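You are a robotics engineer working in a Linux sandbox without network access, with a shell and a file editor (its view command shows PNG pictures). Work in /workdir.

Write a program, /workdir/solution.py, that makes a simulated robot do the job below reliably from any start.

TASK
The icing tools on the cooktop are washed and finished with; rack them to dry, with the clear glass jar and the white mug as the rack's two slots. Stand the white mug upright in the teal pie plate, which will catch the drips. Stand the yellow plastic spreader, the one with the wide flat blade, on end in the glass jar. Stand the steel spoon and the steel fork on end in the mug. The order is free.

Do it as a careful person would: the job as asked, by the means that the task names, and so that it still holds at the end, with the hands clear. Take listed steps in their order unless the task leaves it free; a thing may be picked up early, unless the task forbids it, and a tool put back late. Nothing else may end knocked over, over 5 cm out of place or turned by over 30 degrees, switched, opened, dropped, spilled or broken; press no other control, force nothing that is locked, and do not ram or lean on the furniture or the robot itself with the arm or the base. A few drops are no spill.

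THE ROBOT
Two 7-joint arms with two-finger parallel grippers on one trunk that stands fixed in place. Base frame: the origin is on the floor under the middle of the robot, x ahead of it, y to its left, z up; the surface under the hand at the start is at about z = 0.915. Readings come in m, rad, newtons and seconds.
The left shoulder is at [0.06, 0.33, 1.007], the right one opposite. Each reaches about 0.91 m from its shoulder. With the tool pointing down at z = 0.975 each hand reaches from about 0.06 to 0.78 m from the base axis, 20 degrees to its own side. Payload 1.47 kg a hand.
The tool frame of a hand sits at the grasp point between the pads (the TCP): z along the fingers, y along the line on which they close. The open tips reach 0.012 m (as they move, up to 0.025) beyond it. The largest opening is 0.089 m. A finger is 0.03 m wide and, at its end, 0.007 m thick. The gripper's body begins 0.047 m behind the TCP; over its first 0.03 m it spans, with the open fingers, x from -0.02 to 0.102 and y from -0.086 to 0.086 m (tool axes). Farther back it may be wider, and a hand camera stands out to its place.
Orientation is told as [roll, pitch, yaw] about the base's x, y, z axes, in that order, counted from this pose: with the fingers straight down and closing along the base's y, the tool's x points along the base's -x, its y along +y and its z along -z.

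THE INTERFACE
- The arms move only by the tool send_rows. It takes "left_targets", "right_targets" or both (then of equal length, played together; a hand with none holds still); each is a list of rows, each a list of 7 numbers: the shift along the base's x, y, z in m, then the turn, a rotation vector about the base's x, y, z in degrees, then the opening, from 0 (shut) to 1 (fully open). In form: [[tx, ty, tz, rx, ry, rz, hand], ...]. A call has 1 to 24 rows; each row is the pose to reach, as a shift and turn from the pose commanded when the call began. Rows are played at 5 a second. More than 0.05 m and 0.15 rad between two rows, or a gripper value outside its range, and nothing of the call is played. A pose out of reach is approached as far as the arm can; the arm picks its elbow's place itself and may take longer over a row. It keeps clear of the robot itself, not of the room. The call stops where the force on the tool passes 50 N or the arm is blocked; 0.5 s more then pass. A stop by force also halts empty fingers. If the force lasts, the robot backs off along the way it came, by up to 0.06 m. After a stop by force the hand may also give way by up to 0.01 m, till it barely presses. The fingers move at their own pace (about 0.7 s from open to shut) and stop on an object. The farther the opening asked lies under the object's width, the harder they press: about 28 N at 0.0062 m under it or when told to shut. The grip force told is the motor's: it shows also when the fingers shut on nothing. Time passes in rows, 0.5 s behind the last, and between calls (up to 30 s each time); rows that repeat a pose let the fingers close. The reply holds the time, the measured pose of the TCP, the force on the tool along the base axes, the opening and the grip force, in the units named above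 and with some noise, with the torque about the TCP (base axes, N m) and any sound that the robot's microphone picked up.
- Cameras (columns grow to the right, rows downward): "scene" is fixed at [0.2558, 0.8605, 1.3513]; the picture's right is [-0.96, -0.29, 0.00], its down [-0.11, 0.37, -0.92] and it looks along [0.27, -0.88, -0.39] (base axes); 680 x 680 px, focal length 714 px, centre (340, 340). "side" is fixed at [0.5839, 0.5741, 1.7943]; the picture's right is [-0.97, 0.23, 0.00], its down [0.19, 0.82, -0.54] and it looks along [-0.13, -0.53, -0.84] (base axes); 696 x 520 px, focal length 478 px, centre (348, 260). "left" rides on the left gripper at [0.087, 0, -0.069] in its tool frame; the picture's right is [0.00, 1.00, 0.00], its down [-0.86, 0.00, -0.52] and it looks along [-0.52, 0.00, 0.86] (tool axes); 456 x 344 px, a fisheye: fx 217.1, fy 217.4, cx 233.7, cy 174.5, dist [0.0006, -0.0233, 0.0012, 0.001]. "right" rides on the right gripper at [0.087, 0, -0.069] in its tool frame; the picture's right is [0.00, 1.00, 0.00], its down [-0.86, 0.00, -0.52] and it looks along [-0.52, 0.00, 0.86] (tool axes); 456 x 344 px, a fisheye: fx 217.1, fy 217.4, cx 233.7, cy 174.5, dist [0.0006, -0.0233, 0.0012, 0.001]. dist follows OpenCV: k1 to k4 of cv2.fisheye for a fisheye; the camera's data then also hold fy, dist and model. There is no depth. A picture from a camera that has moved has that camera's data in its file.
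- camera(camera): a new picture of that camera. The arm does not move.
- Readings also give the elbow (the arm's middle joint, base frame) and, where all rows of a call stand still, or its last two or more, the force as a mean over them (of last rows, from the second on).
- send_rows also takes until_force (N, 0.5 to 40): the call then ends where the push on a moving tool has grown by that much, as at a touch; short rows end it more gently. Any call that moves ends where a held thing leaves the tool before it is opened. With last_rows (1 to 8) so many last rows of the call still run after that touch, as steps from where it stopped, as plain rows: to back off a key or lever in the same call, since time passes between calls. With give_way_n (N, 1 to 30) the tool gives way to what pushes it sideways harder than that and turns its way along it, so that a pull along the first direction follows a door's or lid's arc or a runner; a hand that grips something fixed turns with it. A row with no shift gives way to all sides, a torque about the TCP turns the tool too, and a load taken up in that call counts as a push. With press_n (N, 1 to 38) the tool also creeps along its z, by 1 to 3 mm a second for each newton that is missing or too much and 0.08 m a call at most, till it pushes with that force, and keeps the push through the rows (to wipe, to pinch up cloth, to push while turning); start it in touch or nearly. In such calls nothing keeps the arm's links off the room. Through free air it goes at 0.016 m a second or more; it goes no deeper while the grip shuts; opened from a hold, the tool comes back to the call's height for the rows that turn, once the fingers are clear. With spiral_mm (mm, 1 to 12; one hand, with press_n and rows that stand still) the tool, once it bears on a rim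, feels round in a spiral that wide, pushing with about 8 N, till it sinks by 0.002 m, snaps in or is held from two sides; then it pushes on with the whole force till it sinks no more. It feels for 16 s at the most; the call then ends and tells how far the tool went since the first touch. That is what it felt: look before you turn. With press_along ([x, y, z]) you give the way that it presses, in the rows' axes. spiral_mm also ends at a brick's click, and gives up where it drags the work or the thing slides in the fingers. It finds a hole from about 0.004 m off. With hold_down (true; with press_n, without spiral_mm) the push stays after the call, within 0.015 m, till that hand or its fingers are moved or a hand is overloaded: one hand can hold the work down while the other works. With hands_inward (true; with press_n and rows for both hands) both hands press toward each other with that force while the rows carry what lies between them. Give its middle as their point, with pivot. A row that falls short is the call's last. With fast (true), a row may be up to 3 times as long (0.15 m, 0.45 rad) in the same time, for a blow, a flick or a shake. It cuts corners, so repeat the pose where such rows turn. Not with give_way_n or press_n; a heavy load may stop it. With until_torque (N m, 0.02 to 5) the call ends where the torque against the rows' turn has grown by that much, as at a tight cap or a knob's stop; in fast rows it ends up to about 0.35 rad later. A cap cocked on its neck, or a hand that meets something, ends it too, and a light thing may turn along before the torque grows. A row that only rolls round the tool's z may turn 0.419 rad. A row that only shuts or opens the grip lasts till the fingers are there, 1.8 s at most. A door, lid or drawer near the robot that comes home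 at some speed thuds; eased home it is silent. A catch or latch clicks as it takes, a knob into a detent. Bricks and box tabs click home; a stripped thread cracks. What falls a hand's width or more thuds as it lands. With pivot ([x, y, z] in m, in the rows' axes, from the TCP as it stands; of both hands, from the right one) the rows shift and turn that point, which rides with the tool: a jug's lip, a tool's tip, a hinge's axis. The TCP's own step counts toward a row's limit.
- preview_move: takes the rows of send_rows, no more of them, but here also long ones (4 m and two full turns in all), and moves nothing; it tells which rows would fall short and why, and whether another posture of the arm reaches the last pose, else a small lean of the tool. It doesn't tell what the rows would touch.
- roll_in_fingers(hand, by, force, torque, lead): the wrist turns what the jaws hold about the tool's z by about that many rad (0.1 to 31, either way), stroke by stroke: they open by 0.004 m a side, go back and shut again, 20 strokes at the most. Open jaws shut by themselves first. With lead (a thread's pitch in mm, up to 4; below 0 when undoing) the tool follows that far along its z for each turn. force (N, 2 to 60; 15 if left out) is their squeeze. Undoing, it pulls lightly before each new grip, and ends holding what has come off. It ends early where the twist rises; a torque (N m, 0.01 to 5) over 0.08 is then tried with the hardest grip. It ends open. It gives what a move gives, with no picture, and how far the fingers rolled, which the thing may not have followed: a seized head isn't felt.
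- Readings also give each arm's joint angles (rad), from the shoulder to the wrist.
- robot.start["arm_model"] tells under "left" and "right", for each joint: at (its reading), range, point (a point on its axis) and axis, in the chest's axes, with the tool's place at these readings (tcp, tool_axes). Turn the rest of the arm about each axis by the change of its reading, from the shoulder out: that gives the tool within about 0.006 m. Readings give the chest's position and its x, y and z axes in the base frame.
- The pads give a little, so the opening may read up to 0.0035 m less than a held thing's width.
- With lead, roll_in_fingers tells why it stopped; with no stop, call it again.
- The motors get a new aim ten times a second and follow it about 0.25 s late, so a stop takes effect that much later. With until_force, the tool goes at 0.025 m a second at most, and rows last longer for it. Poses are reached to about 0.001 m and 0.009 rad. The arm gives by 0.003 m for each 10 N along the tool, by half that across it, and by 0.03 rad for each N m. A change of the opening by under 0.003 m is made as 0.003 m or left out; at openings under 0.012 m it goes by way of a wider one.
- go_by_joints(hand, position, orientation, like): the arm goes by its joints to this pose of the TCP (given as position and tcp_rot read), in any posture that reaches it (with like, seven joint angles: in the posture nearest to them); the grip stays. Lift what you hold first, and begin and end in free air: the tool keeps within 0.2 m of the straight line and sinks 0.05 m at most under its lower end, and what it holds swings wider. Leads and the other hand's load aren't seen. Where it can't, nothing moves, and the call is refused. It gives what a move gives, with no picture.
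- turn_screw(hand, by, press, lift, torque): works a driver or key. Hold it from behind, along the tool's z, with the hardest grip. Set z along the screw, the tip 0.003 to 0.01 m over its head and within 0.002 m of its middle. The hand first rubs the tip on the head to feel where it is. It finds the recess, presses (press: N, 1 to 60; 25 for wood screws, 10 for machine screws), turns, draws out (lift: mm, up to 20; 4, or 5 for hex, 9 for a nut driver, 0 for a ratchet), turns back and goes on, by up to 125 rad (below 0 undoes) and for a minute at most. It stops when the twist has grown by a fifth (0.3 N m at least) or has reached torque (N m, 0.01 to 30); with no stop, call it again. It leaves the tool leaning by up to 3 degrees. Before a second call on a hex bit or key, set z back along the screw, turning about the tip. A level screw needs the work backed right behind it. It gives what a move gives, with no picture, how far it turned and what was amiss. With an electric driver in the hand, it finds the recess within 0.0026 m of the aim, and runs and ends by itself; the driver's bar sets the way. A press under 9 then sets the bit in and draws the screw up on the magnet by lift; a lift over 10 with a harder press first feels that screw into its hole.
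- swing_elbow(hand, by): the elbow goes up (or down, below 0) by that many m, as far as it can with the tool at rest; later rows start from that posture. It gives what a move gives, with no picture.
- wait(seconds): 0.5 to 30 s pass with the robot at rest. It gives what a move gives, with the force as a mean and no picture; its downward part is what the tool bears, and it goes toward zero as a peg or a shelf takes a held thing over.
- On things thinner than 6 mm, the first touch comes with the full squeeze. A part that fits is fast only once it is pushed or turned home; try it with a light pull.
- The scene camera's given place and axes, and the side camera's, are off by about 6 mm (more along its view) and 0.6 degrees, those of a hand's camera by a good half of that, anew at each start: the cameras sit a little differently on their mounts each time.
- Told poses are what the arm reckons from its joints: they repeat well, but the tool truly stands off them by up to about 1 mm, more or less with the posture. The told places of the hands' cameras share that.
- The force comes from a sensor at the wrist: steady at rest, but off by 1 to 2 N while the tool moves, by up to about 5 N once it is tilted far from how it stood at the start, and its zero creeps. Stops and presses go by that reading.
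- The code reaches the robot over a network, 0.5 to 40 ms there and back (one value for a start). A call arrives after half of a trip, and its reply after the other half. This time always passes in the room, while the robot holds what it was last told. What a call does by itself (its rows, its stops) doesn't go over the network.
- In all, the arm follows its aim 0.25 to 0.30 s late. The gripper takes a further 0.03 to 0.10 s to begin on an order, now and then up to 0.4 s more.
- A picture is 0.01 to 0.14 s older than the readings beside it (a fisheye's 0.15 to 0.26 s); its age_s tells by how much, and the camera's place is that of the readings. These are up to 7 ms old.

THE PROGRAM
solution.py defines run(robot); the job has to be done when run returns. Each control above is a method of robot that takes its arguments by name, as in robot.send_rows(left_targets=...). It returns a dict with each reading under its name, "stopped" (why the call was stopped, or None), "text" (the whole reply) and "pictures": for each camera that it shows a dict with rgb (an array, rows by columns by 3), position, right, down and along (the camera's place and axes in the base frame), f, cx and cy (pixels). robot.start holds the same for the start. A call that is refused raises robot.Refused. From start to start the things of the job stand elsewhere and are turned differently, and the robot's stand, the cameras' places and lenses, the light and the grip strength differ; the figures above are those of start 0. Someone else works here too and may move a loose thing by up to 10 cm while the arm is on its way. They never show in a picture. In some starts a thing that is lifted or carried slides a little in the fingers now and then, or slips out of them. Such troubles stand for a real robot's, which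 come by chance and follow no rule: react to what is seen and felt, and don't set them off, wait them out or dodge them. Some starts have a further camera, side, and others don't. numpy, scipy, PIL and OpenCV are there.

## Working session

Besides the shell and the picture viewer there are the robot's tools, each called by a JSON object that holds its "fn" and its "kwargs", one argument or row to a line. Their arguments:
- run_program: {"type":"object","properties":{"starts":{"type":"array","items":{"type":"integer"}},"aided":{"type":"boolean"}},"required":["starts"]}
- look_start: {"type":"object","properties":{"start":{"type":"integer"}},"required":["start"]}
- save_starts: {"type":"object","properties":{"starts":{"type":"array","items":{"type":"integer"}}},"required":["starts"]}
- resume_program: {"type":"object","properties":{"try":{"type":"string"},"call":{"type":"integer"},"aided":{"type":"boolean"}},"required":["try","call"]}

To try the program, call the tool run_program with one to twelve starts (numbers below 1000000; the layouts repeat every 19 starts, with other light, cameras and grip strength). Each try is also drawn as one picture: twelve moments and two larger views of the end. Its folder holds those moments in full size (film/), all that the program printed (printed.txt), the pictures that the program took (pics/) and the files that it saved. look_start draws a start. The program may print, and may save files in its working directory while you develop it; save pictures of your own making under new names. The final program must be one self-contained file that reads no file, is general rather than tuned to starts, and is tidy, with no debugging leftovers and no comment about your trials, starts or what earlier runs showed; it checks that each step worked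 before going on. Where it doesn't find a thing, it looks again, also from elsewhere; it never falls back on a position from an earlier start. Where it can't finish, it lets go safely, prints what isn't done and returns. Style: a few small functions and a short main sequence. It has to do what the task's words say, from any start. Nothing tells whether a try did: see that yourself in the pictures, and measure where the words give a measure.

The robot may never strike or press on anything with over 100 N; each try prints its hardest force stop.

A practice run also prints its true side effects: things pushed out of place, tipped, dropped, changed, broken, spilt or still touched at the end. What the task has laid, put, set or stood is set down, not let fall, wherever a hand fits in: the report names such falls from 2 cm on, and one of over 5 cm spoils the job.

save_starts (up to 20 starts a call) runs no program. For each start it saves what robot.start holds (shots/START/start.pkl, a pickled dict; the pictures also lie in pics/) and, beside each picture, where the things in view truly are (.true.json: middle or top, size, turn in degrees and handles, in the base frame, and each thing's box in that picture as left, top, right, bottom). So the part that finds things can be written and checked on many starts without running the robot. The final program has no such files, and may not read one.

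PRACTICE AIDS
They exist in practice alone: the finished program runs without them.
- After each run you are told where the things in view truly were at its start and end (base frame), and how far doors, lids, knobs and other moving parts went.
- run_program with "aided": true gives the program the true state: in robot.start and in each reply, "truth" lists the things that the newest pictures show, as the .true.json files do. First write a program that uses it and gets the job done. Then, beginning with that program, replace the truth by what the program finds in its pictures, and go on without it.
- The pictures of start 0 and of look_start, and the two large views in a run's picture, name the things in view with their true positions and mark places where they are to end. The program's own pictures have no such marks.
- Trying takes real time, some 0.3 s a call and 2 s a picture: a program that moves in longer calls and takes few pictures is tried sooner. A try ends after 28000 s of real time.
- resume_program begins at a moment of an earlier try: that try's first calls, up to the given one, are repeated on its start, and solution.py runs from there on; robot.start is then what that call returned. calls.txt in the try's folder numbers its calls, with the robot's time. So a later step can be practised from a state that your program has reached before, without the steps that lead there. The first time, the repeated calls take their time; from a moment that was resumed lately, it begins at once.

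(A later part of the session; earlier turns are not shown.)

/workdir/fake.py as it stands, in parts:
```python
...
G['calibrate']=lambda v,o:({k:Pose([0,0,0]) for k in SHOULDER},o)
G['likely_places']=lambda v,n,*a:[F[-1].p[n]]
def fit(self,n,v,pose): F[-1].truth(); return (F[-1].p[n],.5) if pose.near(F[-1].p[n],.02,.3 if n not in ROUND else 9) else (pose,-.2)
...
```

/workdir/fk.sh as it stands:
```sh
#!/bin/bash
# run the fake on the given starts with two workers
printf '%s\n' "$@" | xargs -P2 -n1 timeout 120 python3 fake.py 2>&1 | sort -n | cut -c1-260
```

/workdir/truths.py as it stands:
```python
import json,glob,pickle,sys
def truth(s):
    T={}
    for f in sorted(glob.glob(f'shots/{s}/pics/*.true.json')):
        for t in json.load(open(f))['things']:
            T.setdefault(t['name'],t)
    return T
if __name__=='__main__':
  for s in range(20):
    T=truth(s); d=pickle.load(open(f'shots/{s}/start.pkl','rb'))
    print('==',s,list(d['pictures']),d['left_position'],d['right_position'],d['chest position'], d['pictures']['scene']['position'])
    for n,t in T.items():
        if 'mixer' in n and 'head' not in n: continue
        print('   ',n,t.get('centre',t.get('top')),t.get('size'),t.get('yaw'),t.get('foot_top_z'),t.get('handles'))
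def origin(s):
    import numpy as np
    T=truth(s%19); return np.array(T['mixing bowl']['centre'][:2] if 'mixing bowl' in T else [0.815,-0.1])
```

```bash
cd /workdir && cat src/f_job.py; cat src/z_log.py; cat mk.sh
```

```text
# ---------------------------------------------------------------- taking and setting down

# What the fingers read when they have a thing in the right way.
GAPS = {"mug": (.004, .012), "spreader": (.022, .03), "spoon": (EMPTY_GAP, .013), "fork": (EMPTY_GAP, .013)}
# The grip on the spreader's blade, from either edge: slanted, with the camera toward the handle.
BLADE, BLADE_SLANT = 0.004, np.radians(35)
BLADE_GRIPS = Pose([[.086, -.008 * s, .001] for s in (1, -1)], np.array([
    [[-np.sin(BLADE_SLANT), 0, -np.cos(BLADE_SLANT)], [-s * np.cos(BLADE_SLANT), 0, s * np.sin(BLADE_SLANT)], [0, s, 0]]
    for s in (1, -1)]))
OPENING = {"mug": .045, "spreader": .056, "spoon": .04, "fork": .04}
PINCH = {"spreader": -.045, "spoon": -.022, "fork": -.022}


def rim_grips():
    """Ways to pinch the mug's wall from above, opposite its handle, and their costs."""
    tilt, side = mesh(np.radians([0, 15, 30, 40, -15, -30]), [1, -1])
    rot = tool_axes(side * np.pi / 2, tilt)
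    return Pose(np.tile([-0.036, 0, 0.08], (len(tilt), 1)), rot), np.abs(tilt)


def handle_grips(name):
    """Ways to take a lying tool by its handle, and their costs: endless for those that only serve to shift it."""
    lean, flip, aside = mesh(np.radians([-55, -45, -30, -15, 0, 15, 30, 45, 55]), [0, 1], [0, 0.03])
    rot = tool_axes(np.pi * flip, lean * (1 - 2 * flip))
    pos = np.outer(PINCH[name] + aside, [1, 0, 0]) - 0.012 * rot[:, :, 2]
    pos[:, 2] = 0.001 + 0.0252 * np.cos(lean) + 0.015 * np.abs(np.sin(lean))
    if name == "spreader":  # the hand has to leave room for the other one at the blade
        cost = np.where(lean >= np.where(flip, 0.5, -0.3), np.abs(lean - 0.2), np.inf)
    else:
        cost = 0.6 * np.abs(lean - 0.6) + 0.6 * (1 - flip)
    return Pose(pos, rot), np.where(aside, np.inf, cost)


def swung(middles, angles):
    """Turns about the uprights through these places on a thing's x."""
    middles = np.outer(middles, [1, 0, 0])
    return Pose(middles, turned(angles)) @ Pose(-middles)


def close_in(arm, eyes, name, options, back, cost, width=None, skip=()):
    """Hover at the best of some tool poses on a thing, look, and follow it if it is elsewhere; tells at which."""
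    for _ in range(4):
        thing = eyes.where(name)
        eyes.stand_by(arm.other)
        i = arm.hover(thing @ options, apply(thing.rot, back), cost, width, skip=[name, "top", *skip])
        if width is not None:
            arm.fingers(width[i])
        if eyes.watch(arm) if name == "jar" else eyes.confirm(name, arm):
            return i
    raise Trouble(f"the {name} does not show up where it is expected")


def pick(arm, eyes, name, grips, cost):
    """Take a thing with the best of the grips, turned about it as needed, and lift it; tells which grip."""
    angles = np.radians(np.arange(-120, 121, 15) if name == "mug" else [0, 15, -15, 30, -30, 45, -45])
    which, angle = mesh(np.arange(len(cost)), angles)
    swings = swung((grips.pos + 0.012 * grips.rot[:, :, 2])[which, 0] * (name != "mug"), angle)
    options, cost = swings @ grips[which], cost[which]
    back, width = np.tile(0.1 * UP, (len(cost), 1)), np.full(len(cost), OPENING[name])
    if name != "mug":  # the fingers draw a tool into line, for which it needs room
        swept = (eyes.where(name) @ swings).carry(BALLS[name][:, :3])
        space = gaps(swept, BALLS[name][:, 3], arm.room.without([name, "top"]))
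        lean = np.arccos(-options.rot[:, 2, 2].clip(-1))
        cost = cost + np.abs(angle) * (1 + 2 * lean) + 2 * angle ** 2 + 150 * (0.005 - space).clip(0) * (angle != 0)
        back = 0.03 * UP - 0.06 * options.rot[:, :, 2]
        width = np.minimum(width / np.cos(angle) + 0.015 * np.abs(np.tan(angle)), FULL_WIDTH)
    i = close_in(arm, eyes, name, options, back, cost, width)
    goal = eyes.where(name) @ options[i]
    arm.retreat = goal + eyes.where(name).rot @ back[i]
    arm.line(arm.retreat)
    blocked = arm.line(goal, until_force=3.5) and arm.at.pos[2] > goal.pos[2] + 0.005
    if not eyes.confirm(name, arm):
        raise Trouble(f"the {name} is not between the fingers")
    if blocked:
        raise Trouble(f"the fingers met something on their way to the {name}")
    arm.fingers(0)
    if not GAPS[name][0] < arm.gap < GAPS[name][1]:
        raise Trouble(f"the fingers missed the {name}")
    arm.held, arm.hold = name, arm.at.inverse() @ goal @ (options[i] if name == "mug" else grips[which[i]]).inverse()
    arm.room.forget(name)
    arm.line(goal + 0.02 * UP)
    arm.line(arm.retreat)
    return which[i]


def lower(arm, goal, early=0.035):
    """Lower the held thing toward the goal; tells whether it came to bear there.

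    That may be early by as much as the thing can have slid down in the fingers."""
    touched = arm.line(goal + 0.015 * unit(goal.pos - arm.aim.pos), until_force=4 if arm.held == "mug" else 2.5)
    note("lower", arm.held, touched, "%.3f" % (arm.at.pos[2] - goal.pos[2]))
    return touched and arm.at.pos[2] < goal.pos[2] + early


def release(arm, rest, width, back):
    """Let go of the thing that has come to rest in this pose, and back off."""
    name = arm.held
    arm.fingers(width)
    arm.room.put(name, rest)
    arm.retreat = None
    arm.line(arm.aim + back)


def lay_down(arm):
    """Set the held thing on a free spot of the cooktop, where it is easy to take again."""
    name, room = arm.held, arm.room
    x, y, yaw = mesh(np.arange(-.23, .06, .04), np.arange(-.17, .45, .04), np.radians(np.arange(0, 360, 20)))
    spots = Pose(room.origin + np.stack([x, y, np.full_like(x, TOP)], -1), turned(yaw))
    balls = spots.carry(BALLS[name][:, :3])
    inside = np.minimum(balls[..., :2] - room.origin[:2] - COOKTOP[0], room.origin[:2] + COOKTOP[1] - balls[..., :2])
    space = np.minimum(inside.min((1, 2)) - 0.02, gaps(balls, BALLS[name][:, 3], room.without(["top"])))
    spots, space = spots[space > 0.015], space[space > 0.015]
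    cost = 60 * (0.05 - space).clip(0) + arm.rng.uniform(0, 0.2, len(space))
    cost += 10 * (np.linalg.norm(spots.pos - SHOULDER[arm.side], axis=1) - 0.62).clip(0)
    cost += 0.3 * (1 - spots.rot[:, 0, 0])
    goals = spots @ arm.hold.inverse()
    goal = goals[arm.hover(goals, 0.06 * UP, cost, OPENING[name], skip=["top"])]
    if not lower(arm, goal):
        arm.line(arm.retreat)
        raise Trouble(f"the {name} does not come to rest on the cooktop")
    release(arm, goal @ arm.hold, arm.gap + 0.025, 0.08 * UP)


def nearer_arm(eyes, name):
    return eyes.arms[0 if eyes.where(name).pos[1] > eyes.room.origin[1] + 0.03 else 1]


def take_tool(eyes, name, rests=None):
    """Take a lying tool so that it can be stood up, first laying it nearer if it lies badly for that."""
    for _ in range(3):
        arm = nearer_arm(eyes, name)
        eyes.stand_by(arm.other)
        grips, cost = handle_grips(name)
        if rests is not None:
            cost[cost < 3] += arm.ease(rests, grips[cost < 3], 0.12 * UP, width=0.025, skip=["mug", "spoon", "fork"])
        fit = cost < 3
        if fit[pick(arm, eyes, name, grips, np.where(fit, cost, 3 + np.hypot(*grips.rot[:, :2, 2].T) + 5 * grips.pos[:, 0]))]:
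            return arm
        lay_down(arm)
    raise Trouble(f"there is no good grip on the {name}")


def meeting(giver, taker):
    """Postures in which one hand offers the spreader's blade and the other stands ready, and the grip."""
    count, rng = 900, giver.rng
    edge = rng.integers(0, 2, count)
    facing = MIRROR[taker.side] * rng.uniform(-0.3, 1.8, count)
    grips = Pose(giver.room.origin + rng.uniform([-.27, .05, 1.08], [-.1, .32, 1.26], (count, 3)),
                 tool_axes(facing + np.pi * (rng.random(count) < 0.3), rng.uniform(-1.2, 1.5, count), rng.normal(0, 0.5, count)))
    blades = grips @ BLADE_GRIPS[edge].inverse()
    offers = blades @ giver.hold.inverse()
    (give, of_give), (take, of_take) = giver.postures(offers, 4), taker.postures(grips, 4)
    give_clear = giver.slide(give, -0.09 * offers.rot[of_give, :, 2], skip=["other arm"])[1]
    ready, take_clear = taker.slide(take, 0.06 * blades.rot[of_take, :, 0], width=0.05, skip=["other arm"])
    i, j = np.nonzero((of_give[:, None] == of_take) & (give_clear[:, None] > 0.025) & (take_clear > 0.025))
    if not len(i):
        raise Trouble("the hands find no place to meet")
    (a, size_a), (b, size_b) = giver.balls(give[i]), taker.balls(take[j], 0.05)
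    links, own = len(ARM_BALLS), len(size_b)
    apart = np.linalg.norm(a[:, :links, None] - b[:, None], axis=-1) - size_a[:links, None] - size_b
    apart = np.minimum(apart.min((1, 2)), (np.linalg.norm(a[:, :own, None] - b[:, None, :links], axis=-1)
                                           - size_a[:own, None] - size_b[:links]).min((1, 2)))
    best = np.argmin(giver.effort(give[i]) + taker.effort(ready[j]) + 4 * blades.pos[of_give[i], 2]
                     + 100 * (0.05 - apart).clip(0))
    note("meeting", len(i), apart[best], blades.pos[of_give[i[best]]], blades.rot[of_give[i[best]], :, 0])
    return give[i[best]], ready[j[best]], BLADE_GRIPS[edge[of_give[i[best]]]]


def hand_over(giver, eyes):
    """Pass the spreader from a grip on its handle to the other hand's grip on its blade."""
    taker = giver.other
    taker.fingers(0.05)
    offer, ready, grip = meeting(giver, taker)
    for arm, q in ((giver, offer), (taker, ready)):
        way = arm.route(q)
        if way is None:
            raise Trouble("the hands find no way to each other")
        arm.go(way)
    eyes.check_hold(giver)
    blade = giver.at @ giver.hold
    taker.retreat = blade @ grip + 0.06 * blade.rot[:, 0]
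    taker.line(taker.retreat)
    if taker.line(blade @ grip, until_force=4):
        raise Trouble("the hands met something at the spreader's blade")
    taker.fingers(0)
    if not EMPTY_GAP < taker.gap < 2 * BLADE:
        raise Trouble("the fingers missed the spreader's blade")
    taker.held, taker.hold, taker.retreat = "spreader", grip.inverse(), None
    giver.fingers(0.06)
    giver.line(giver.aim + -0.09 * giver.aim.rot[:, 2])
    return taker


# ---------------------------------------------------------------- the job

ALL_ROUND = np.radians(np.arange(0, 360, 12))


def set_into(arm, eyes, vessel, rests, back, skip=(), cost=0 * ALL_ROUND):
    """Bring the held thing over a vessel and lower it into one of the poses in which it may rest; gives that pose."""
    back = np.broadcast_to(back, rests.pos.shape)
    for _ in range(3):
        i = close_in(arm, eyes, vessel, rests @ arm.hold.inverse(), back, cost, skip=skip)
        goal = eyes.where(vessel) @ rests[i] @ arm.hold.inverse()
        arm.retreat = goal + eyes.where(vessel).rot @ back[i]
        arm.line(arm.retreat)
        if lower(arm, goal) and eyes.confirm(vessel, arm):
            return goal @ arm.hold
        arm.line(arm.retreat)
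        arm.variety += 0.5
    raise Trouble(f"the {arm.held} does not go into the {vessel}")


def take_mug(eyes, rests):
    arm = nearer_arm(eyes, "mug")
    eyes.stand_by(arm.other)
    grips, cost = rim_grips()
    cost += arm.ease(rests, grips, 0.1 * UP, width=0.04, skip=["plate", "mug"])
    pick(arm, eyes, "mug", grips, cost)
    return arm


def stand_mug(eyes, name):
    if not eyes.holder(name) and name not in eyes.room.fallen and eyes.room.mug_in_plate():
        return eyes.arms[0]
    rests = Pose(np.tile(0.004 * UP, (len(ALL_ROUND), 1)), turned(ALL_ROUND))
    arm = eyes.holder(name) or take_mug(eyes, eyes.where("plate") @ rests)
    release(arm, set_into(arm, eyes, "plate", rests, 0.1 * UP), 0.04, 0.09 * UP)
    return arm


def stand_spreader(eyes, name):
    """Stand the spreader on its handle in the jar, holding it by the blade."""
    arm = eyes.holder(name) or take_tool(eyes, name)
    if arm.gap > 2 * BLADE:
        arm = hand_over(arm, eyes)
    upright = turned(ALL_ROUND) @ Rotation.from_euler("y", -np.pi / 2).as_matrix()
    rests = Pose(0.004 * UP - upright @ FOOT[name], upright)
    release(arm, set_into(arm, eyes, "jar", rests, 0.16 * UP), 0.03, 0.08 * UP)
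    return arm


def stand_steel(eyes, name):
    """Stand a spoon or fork on its head in the mug, leaning away from the hand, and nested with any other one."""
    if not eyes.room.mug_in_plate():
        raise DeadEnd("the mug is not in the plate")
    mug, first = eyes.where("mug"), eyes.room.poses.get(TWIN[name])
    ahead, cost = 0.002, 0 * ALL_ROUND
    if first and first.rot[2, 0] < -0.5:
        toward_hand = unit(mug.rot.T @ (mug.pos - first.carry(-FOOT[name][None])[0]) * [1, 1, 0])
        ahead, cost = 0.02, 2 * (1 - heading(ALL_ROUND) @ toward_hand)
    head_down = turned(ALL_ROUND) @ Rotation.from_euler("y", 78, degrees=True).as_matrix()
    rests = Pose(0.007 * UP + ahead * heading(ALL_ROUND) - head_down @ FOOT[name], head_down)
    back = 0.12 * UP + (0.01 - ahead) * 1.3 * heading(ALL_ROUND)
    arm = eyes.holder(name) or take_tool(eyes, name, mug @ rests)
    rest = set_into(arm, eyes, "mug", rests, back, ["plate", "spoon", "fork"], cost)
    release(arm, rest, 0.025, 0.04 * UP - 0.07 * arm.aim.rot[:, 2])
    return arm


STEPS = {"mug": stand_mug, "spreader": stand_spreader, "fork": stand_steel, "spoon": stand_steel}


def back_off(arm, keep_hold):
    """Take a hand back the way it came and, unless it is to keep hold, set down what it has."""
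    with going_on():
        if not arm.held and arm.width < 0.03:
            arm.fingers(arm.gap + 0.03)
        if arm.retreat:
            arm.line(arm.retreat)
        if arm.held and not keep_hold:
            lay_down(arm)


def let_go(arm):
    """Empty a hand, if need be by lowering its load where it is."""
    for _ in range(3):
        if arm.held:
            back_off(arm, keep_hold=False)
    with going_on():
        if arm.held and lower(arm, arm.aim + (TOP - arm.aim.pos[2]) * UP, early=1):
            name = arm.held
            release(arm, arm.at @ arm.hold, arm.gap + 0.025, 0.12 * UP)
            arm.room.doubtful.add(name)


def rack(eyes, name):
    """Stand one thing in its place and see that it does, trying again in other ways after a trouble."""
    for attempt in range(8):
        for arm in eyes.arms:
            arm.variety = 0.3 * attempt
        try:
            note("STEP", name)
            for vessel in sorted(eyes.room.doubtful.intersection(COLUMNS)):
                eyes.where(vessel)  # nothing is carried while one of these may stand anywhere
            arm = STEPS[name](eyes, name)
            if eyes.racked(name, eyes.views_of(arm, eyes.where(RACK[name]))):
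                return
        except Trouble as trouble:
            print(f"With the {name}: {trouble}.")
            for arm in sorted(eyes.arms, key=lambda arm: bool(arm.held)):
                back_off(arm, keep_hold=attempt % 3 < 2)
            if isinstance(trouble, DeadEnd):
                break
    for arm in eyes.arms:
        let_go(arm)


def not_racked(eyes):
    """Take the hands clear and see which things do not stand where they should."""
    for arm in eyes.arms:
        with going_on():
            eyes.stand_by(arm)
    views = [eyes.view(arm) for arm in eyes.arms]
    return [name for name in RACK if not eyes.racked(name, views)]


def run(robot):
    eyes, undone = Eyes(robot), list(RACK)
    try:
        eyes.get_bearings()
        for _ in range(2):
            for name in undone:
                rack(eyes, name)
            undone = not_racked(eyes)
            if not undone:
                break
    except Trouble as trouble:
        print(f"Stopped: {trouble}.")
    for name in undone:
        print(f"Not done: the {name} is not seen standing in the {RACK[name]}.")


import builtins, json
def note(*a):
    with open("log.txt", "a") as f: builtins.print(*a, file=f)
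def print(*a):
    note("PRINT", *a); builtins.print(*a)

class Spy:
    """Dev wrapper: logs calls, keeps the truth, and records it with each picture."""
    def __init__(self, robot):
        self.r, self.start, self.Refused, self.known, self.tag, self.arms, self.n = robot, robot.start, robot.Refused, {}, '', (), 0
        self.take(robot.start)
    def take(self, reply):
        for t in reply.get('truth') or []:
            if t['name'] not in ('mug', 'pie plate', 'glass jar', 'plastic spreader', 'spoon', 'fork'): continue
            old = self.known.get(t['name']); self.known[t['name']] = t
            arm = [a for a in self.arms if a.held and a.held in t['name']]
            if arm and 'left_position' in reply:
                a = arm[0]; at = Pose(reply[a.side + '_position'], Rotation.from_euler('xyz', reply[a.side + '_tcp_rot']).as_matrix() @ TOOL_DOWN)
                mid = {'mug': [.018, 0, .047], 'spreader': [0, 0, .008], 'spoon': [0, 0, .009], 'fork': [0, 0, .011]}[a.held]
                d = at.inverse().carry(np.array([t['centre']]))[0] - a.hold.carry(np.array([mid]))[0]
                note('      inhand', a.held, 'off(tool) mm', (d * 1000).round().astype(int), 'tilt', t['tilt'], 'yaw', t['yaw'], 'z', t['foot_top_z'])
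            elif not arm and old and (np.linalg.norm(np.subtract(old['centre'], t['centre'])) > .003):
                note('      MOVED', t['name'], old['centre'], '->', t['centre'], 'yaw', old['yaw'], t['yaw'], 'tilt', t['tilt'], t['foot_top_z'])
    def move(self, kind, side, reply, more=''):
        std = ("time", "left_", "right_", "chest", "left joints allow", "right joints allow", "stopped in", "truth")
        extra = [l[:150] for l in reply["text"].split("\n") if not l.startswith(std)]
        self.n += 1
        note(f"  {self.n} [{reply['time']:.1f}] {kind} {side[0]}", np.round(reply[side + "_position"], 3), "F", reply[side + "_contact_force"], "gap", reply[side + "_finger_gap"], more,
             (reply["stopped"] or "")[:120].replace("the force on the tool changed by as much as was asked", "TOUCH"), extra or "")
        self.take(reply); return reply
    def go_by_joints(self, **k):
        try: r = self.r.go_by_joints(**k)
        except self.Refused as e: self.n += 1; note('REFUSED', e, k, [a.q.tolist() for a in self.arms]); raise
        d = np.abs(np.subtract(r[k['hand'] + '_joint angles'], k['like'])).max()
        return self.move('go', k['hand'], r, 'dq %.2f' % d if d > .12 else '')
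    def send_rows(self, **k):
        return self.move('line', 'left' if 'left_targets' in k else 'right', self.r.send_rows(**k))
    def wait(self, **k):
        return self.move('wait', 'left', self.r.wait(**k))
    def camera(self, **k):
        r = self.r.camera(**k); self.n += 1; note(f'  {self.n} pic', k['camera'], self.tag); self.take(r)
        with open('shots.jsonl', 'a') as f:
            f.write(json.dumps(dict(n=self.n, camera=k['camera'], tag=self.tag, seen=[t['name'] for t in r.get('truth') or []], truth=self.known, 
                arms={a.side: dict(q=a.q.tolist(), gap=a.gap, pos=a.at.pos.tolist(), rot=a.at.rot.tolist(), held=a.held, hold=a.held and [a.hold.pos.tolist(), a.hold.rot.tolist()]) for a in self.arms})) + '\n')
        return r

NAMES = {'mug': 'mug', 'plate': 'pie plate', 'jar': 'glass jar', 'spreader': 'plastic spreader', 'spoon': 'spoon', 'fork': 'fork'}
def true_pose(name, t):
    yaw = np.radians(t['yaw']) if name not in ('plate', 'jar') else 0.0
    pos = np.array([*t['centre'][:2], t['foot_top_z'][0]])
    if name == 'mug': pos -= .018 * heading(yaw)
    return Pose(pos, turned(yaw))
_run, _init, _put = run, Eyes.__init__, Room.put
SPY = []
def init(self, robot):
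    _init(self, robot); robot.arms = self.arms
def put(self, name, pose):
    _put(self, name, pose); t = SPY[-1].known.get(NAMES[name])
    if t and t['tilt'] < 20:
        T = true_pose(name, t); d = T.inverse() @ pose; e = [*(d.pos[:2] * 1000), np.degrees(np.arctan2(d.rot[1, 0], d.rot[0, 0]))]
        if np.abs(e).max() > 4.5: note('      ERR', name, np.round(e))
Eyes.__init__, Room.put = init, put
def tagged(method, tag):
    f = getattr(Eyes, method)
    def g(self, *a, **k):
        SPY[-1].tag = tag + (' ' + a[0] if a and isinstance(a[0], str) else ''); return f(self, *a, **k)
    setattr(Eyes, method, g)
for m, t in (('get_bearings', 'survey'), ('where', 'search'), ('confirm', 'confirm'), ('check_hold', 'hold spreader'), ('racked', 'racked')): tagged(m, t)
def run(robot):
    SPY.append(Spy(robot)); _run(SPY[-1])
#!/bin/bash
# ./mk.sh : with the log;  ./mk.sh final : without
cd /workdir
if [ "$1" = final ]; then cat src/[a-f]_*.py | grep -v '^ *note(' > solution.py; else cat src/[a-f]_*.py src/z_log.py > solution.py; fi
```

```bash
cd /workdir && sed -i "s/G\['likely_places'\]=lambda v,n,\*a:\[F\[-1\].p\[n\]\]/G['likely_places']=lambda v,n,*a:[F[-1].p[n.split()[0]]]/" fake.py && cat fake.py && ./mk.sh && time (./fk.sh $(seq 0 18) $(for i in $(seq 0 18); do echo $i:$((i+101)); done) | grep -v '^ ' | sort -u | head -50)
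```

```text
"""Kinematic stand-in for the robot, for planner tests."""
import sys,time,os,glob,builtins,copy
os.environ['OMP_NUM_THREADS']='1'
from geo import start
from truths import truth,origin
G={}
for f in sorted(glob.glob('/workdir/src/[a-fz]_*.py')): exec(compile(open(f).read(),f,'exec'),G)
globals().update({k:v for k,v in G.items() if k not in('print','__name__','__builtins__')})
LOG=[]
G['note']=lambda *a: LOG.append(' '.join(map(str,a)))
G['print']=lambda *a: LOG.append('PRINT '+' '.join(map(str,a)))
G['open']=lambda *a: open('/dev/null','a')
MID={'mug':[.018,0,.047],'spreader':[0,0,.008],'spoon':[0,0,.009],'fork':[0,0,.011],'jar':[0,0,.067],'plate':[0,0,.015]}
class Fake:
    class Refused(Exception): pass
    def __init__(s,st,seed=None):
        s.start=start(st); T=truth(st); s.o=np.r_[origin(st),0]
        s.q={k:np.array(s.start[k+'_joint angles']) for k in('left','right')}; s.gap={'left':.089,'right':.089}
        s.p={n:true_pose(n,T[NAMES[n]]) for n in NAMES}; s.held={}; s.t=0; s.high={}; s.lifts=0
        if seed is not None:
            rng=np.random.default_rng(seed); room=Room(); room.set_origin(s.o[:2])
            for n in s.p: _put(room,n,s.p[n])
            while True:
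                n=rng.choice(list(NAMES)); p=s.p[n]+rng.uniform(.04,.1)*heading(rng.uniform(0,7))
                if n not in('plate','jar'): p.rot=turned(rng.uniform(-.5,.5))@p.rot
                b=BALLS.get(n,np.array([[0,0,.02,COLUMNS.get(n,[[0,0]])[0][1]]])); P=p.carry(b[:,:3])
                if gaps(P[None],b[:,3],room.without([n,'top']))[0]>.01 and (P[:,:2]-b[:,3:]-s.o[:2]>COOKTOP[0]).all() and (P[:,:2]+b[:,3:]-s.o[:2]<COOKTOP[1]).all(): break
            s.p[n]=p; s.moved=n
        s.start=dict(s.start,truth=s.truth())
    def tool(s,k): return tool_pose(k,s.q[k][None])[0]
    def truth(s):
        for k,(n,h) in s.held.items(): s.p[n]=s.tool(k)@h; s.high[n]=max(s.high.get(n,0),s.p[n].pos[2])
        return [dict(name=NAMES[n],centre=p.carry(np.array([MID[n]]))[0].tolist(),yaw=np.degrees(np.arctan2(p.rot[1,0],p.rot[0,0])),tilt=round(np.degrees(np.arccos(min(1,p.rot[2,2])))),foot_top_z=[round(p.pos[2],3),0]) for n,p in s.p.items()]
    def reply(s,stopped=None):
        r=dict(time=s.t,stopped=stopped,text='time',truth=s.truth())
        for k in s.q:
            p=s.tool(k); r.update({k+'_joint angles':s.q[k].tolist(),k+'_finger_gap':s.gap[k],k+'_contact_force':[0,0,0],k+'_position':p.pos.tolist(),k+'_tcp_rot':Rotation.from_matrix(p.rot@TOOL_DOWN).as_euler('xyz').tolist()})
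        return r
    def go_by_joints(s,hand,position,orientation,like):
        P=tool_pose(hand,np.linspace(s.q[hand],like,12)).pos
        if min(P[0,2],P[-1,2])-P[:,2].min()>.045: LOG.append('SINK %.3f'%(min(P[0,2],P[-1,2])-P[:,2].min()))
        s.t+=.6+np.abs(like-s.q[hand]).max()/.8; s.q[hand]=np.array(like); return s.reply()
    def camera(s,camera):
        s.t+=1.2
        c=s.tool(camera)@CAMERA
        return dict(pictures={camera:dict(s.start['pictures'][camera],position=c.pos,right=c.rot[:,0],down=c.rot[:,1],along=c.rot[:,2])},truth=s.truth())
    def send_rows(s,left_targets=None,right_targets=None,until_force=None):
        k='left' if left_targets else 'right'; rows=np.array(left_targets or right_targets); p0=s.tool(k); r=rows[-1]
        s.t+=.5+(np.linalg.norm(r[:3])/.025 if until_force else .2*len(rows))
        n=int(np.linalg.norm(r[:3])/.003)+2
        for u in np.linspace(0,1,n)[1:]:
            q,ok=solve_joints(k,Pose((p0.pos+u*r[:3])[None],(Rotation.from_rotvec(np.radians(u*r[3:6])).as_matrix()@p0.rot)[None]),s.q[k][None],3); s.q[k]=q[0]
            if until_force and k in s.held:
                nm,h=s.held[k]; p=s.tool(k)@h; up=abs(p.rot[2,0])>.7
                foot=p.carry((FOOT[nm] if up else np.zeros(3))[None])[0]
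                if foot[2]<=(.926 if up and nm in TWIN else .919 if up or nm=='mug' else .915): return s.reply('TOUCH')
        if (q>JOINT_HIGH).any() or (q<JOINT_LOW).any() or q[0,3]<.3: LOG.append('LIMIT '+str(q.round(2)))
        w=r[6]*.089
        if w==0 and k not in s.held:
            t=s.tool(k); nm=min(BALLS,key=lambda n:np.linalg.norm(s.p[n].carry(BALLS[n][:,:3])-t.pos,axis=1).min())
            hand=nm in [v[0] for v in s.held.values()]
            if nm!='mug' and not hand:
                y=s.p[nm].rot.T@t.rot[:,1]; m=t.pos+.012*t.rot[:,2]; m[2]=TOP; s.p[nm]=Pose(m,turned(np.arctan(-y[0]/y[1])))@Pose(-m)@s.p[nm]
            s.lifts+=1; s.held[k]=(nm,t.inverse()@s.p[nm]); s.gap[k]=.004 if hand else .026 if nm=='spreader' else .008
        elif w>0: s.truth(); s.held.pop(k,None); s.gap[k]=w
        return s.reply()
F=[]
G['find_cooktop']=lambda v:(9,tuple(F[-1].o[:2]))
G['calibrate']=lambda v,o:({k:Pose([0,0,0]) for k in SHOULDER},o)
G['likely_places']=lambda v,n,*a:[F[-1].p[n.split()[0]]]
def fit(self,n,v,pose): F[-1].truth(); return (F[-1].p[n],.5) if pose.near(F[-1].p[n],.02,.3 if n not in ROUND else 9) else (pose,-.2)
def standing(self,n,v):
    p=F[-1].p[n]; self.room.put(n,p); return np.linalg.norm((p.pos-F[-1].p[RACK[n]].pos)[:2])<.05
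Eyes.fit,Eyes.standing,Eyes.check_hold=fit,standing,lambda self,arm:[]
def one(st,seed=None,show=False):
    LOG.clear(); f=Fake(st,seed); t=time.time(); F.append(f)
    try: G['run'](f)
    except Trouble as e: LOG.append('PRINT FATAL '+str(e))
    cl=[float(l.split('clear ')[1][:6]) for l in LOG if l.startswith('hover')]
    builtins.print(st,seed,getattr(f,'moved',''),'sim %.0f cpu %.0f'%(f.t,time.time()-t),'lifts',f.lifts,'minclear %.3f'%min(cl,default=-1),'high',*['%.2f'%v for v in f.high.values()],[l[6:] if l[0]=='P' else l for l in LOG if l.startswith(('PRINT','SINK','LIMIT','survey','hold look')) and l!="PRINT done ['fork', 'mug', 'spoon', 'spreader']"],flush=True)
    if show: builtins.print('\n'.join(l[:150] for l in LOG if 'inhand' not in l or show>1))
if __name__=='__main__':
    for a in sys.argv[1:]:
        st,*seed=a.rstrip('v').split(':'); one(int(st),int(seed[0]) if seed else None,a.count('v'))
0 101 fork sim 195 cpu 14 lifts 5 minclear 0.005 high 1.17 1.25 1.15 1.13 []
0 None  sim 196 cpu 19 lifts 5 minclear 0.005 high 1.17 1.25 1.15 1.13 []
1 102 jar sim 194 cpu 18 lifts 5 minclear 0.015 high 1.17 1.17 1.14 1.13 []
1 None  sim 197 cpu 17 lifts 5 minclear 0.015 high 1.19 1.20 1.15 1.13 []
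10 111 jar sim 198 cpu 13 lifts 5 minclear 0.015 high 1.17 1.20 1.16 1.13 []
10 None  sim 199 cpu 14 lifts 5 minclear 0.015 high 1.18 1.19 1.16 1.13 []
11 112 mug sim 221 cpu 18 lifts 6 minclear 0.013 high 1.18 1.24 1.15 1.13 []
11 None  sim 220 cpu 19 lifts 6 minclear 0.013 high 1.18 1.20 1.15 1.13 []
12 113 jar sim 193 cpu 14 lifts 5 minclear 0.015 high 1.15 1.21 1.16 1.13 []
12 None  sim 195 cpu 13 lifts 5 minclear 0.015 high 1.15 1.21 1.14 1.13 []
13 114 mug sim 202 cpu 13 lifts 5 minclear 0.015 high 1.17 1.21 1.16 1.13 []
13 None  sim 202 cpu 14 lifts 5 minclear 0.015 high 1.17 1.21 1.16 1.13 []
14 115 spoon sim 204 cpu 14 lifts 5 minclear 0.015 high 1.16 1.20 1.15 1.13 []
14 None  sim 203 cpu 15 lifts 5 minclear 0.015 high 1.16 1.20 1.15 1.13 []
15 116 fork sim 196 cpu 14 lifts 5 minclear 0.015 high 1.16 1.26 1.17 1.13 []
15 None  sim 200 cpu 14 lifts 5 minclear 0.015 high 1.16 1.26 1.15 1.13 []
16 117 mug sim 221 cpu 47 lifts 6 minclear 0.013 high 1.20 1.22 1.16 1.13 []
16 None  sim 224 cpu 16 lifts 6 minclear 0.015 high 1.16 1.21 1.16 1.13 []
17 118 spreader sim 191 cpu 13 lifts 5 minclear 0.015 high 1.18 1.23 1.15 1.13 []
17 None  sim 191 cpu 14 lifts 5 minclear 0.015 high 1.18 1.23 1.15 1.13 []
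18 119 jar sim 235 cpu 16 lifts 6 minclear 0.015 high 1.10 1.17 1.14 1.13 []
18 None  sim 227 cpu 18 lifts 6 minclear 0.015 high 1.18 1.20 1.17 1.13 []
2 103 mug sim 234 cpu 17 lifts 7 minclear 0.003 high 1.20 1.22 1.15 1.14 []
2 None  sim 233 cpu 21 lifts 7 minclear 0.007 high 1.18 1.22 1.15 1.13 []
3 104 spoon sim 193 cpu 19 lifts 5 minclear 0.013 high 1.18 1.19 1.15 1.13 []
3 None  sim 192 cpu 17 lifts 5 minclear 0.013 high 1.18 1.19 1.15 1.13 []
4 105 spoon sim 192 cpu 13 lifts 5 minclear 0.011 high 1.18 1.23 1.15 1.13 []
4 None  sim 193 cpu 13 lifts 5 minclear 0.015 high 1.18 1.23 1.15 1.13 []
5 106 spreader sim 200 cpu 14 lifts 5 minclear 0.015 high 1.14 1.23 1.17 1.13 []
5 None  sim 199 cpu 14 lifts 5 minclear 0.015 high 1.14 1.23 1.17 1.13 []
6 107 spreader sim 224 cpu 20 lifts 6 minclear 0.015 high 1.18 1.23 1.15 1.13 []
6 None  sim 223 cpu 34 lifts 6 minclear 0.015 high 1.18 1.21 1.15 1.17 []
7 108 mug sim 194 cpu 13 lifts 5 minclear 0.015 high 1.17 1.20 1.18 1.13 []
7 None  sim 197 cpu 13 lifts 5 minclear 0.015 high 1.15 1.21 1.17 1.13 []
8 109 spreader sim 199 cpu 13 lifts 5 minclear 0.015 high 1.14 1.18 1.17 1.13 []
8 None  sim 195 cpu 11 lifts 5 minclear 0.015 high 1.14 1.26 1.17 1.13 []
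9 110 spreader sim 195 cpu 15 lifts 5 minclear 0.015 high 1.16 1.17 1.15 1.13 []
9 None  sim 196 cpu 15 lifts 5 minclear 0.015 high 1.16 1.20 1.14 1.13 []
real	5m32.515s
user	9m28.433s
sys	0m5.162s
```

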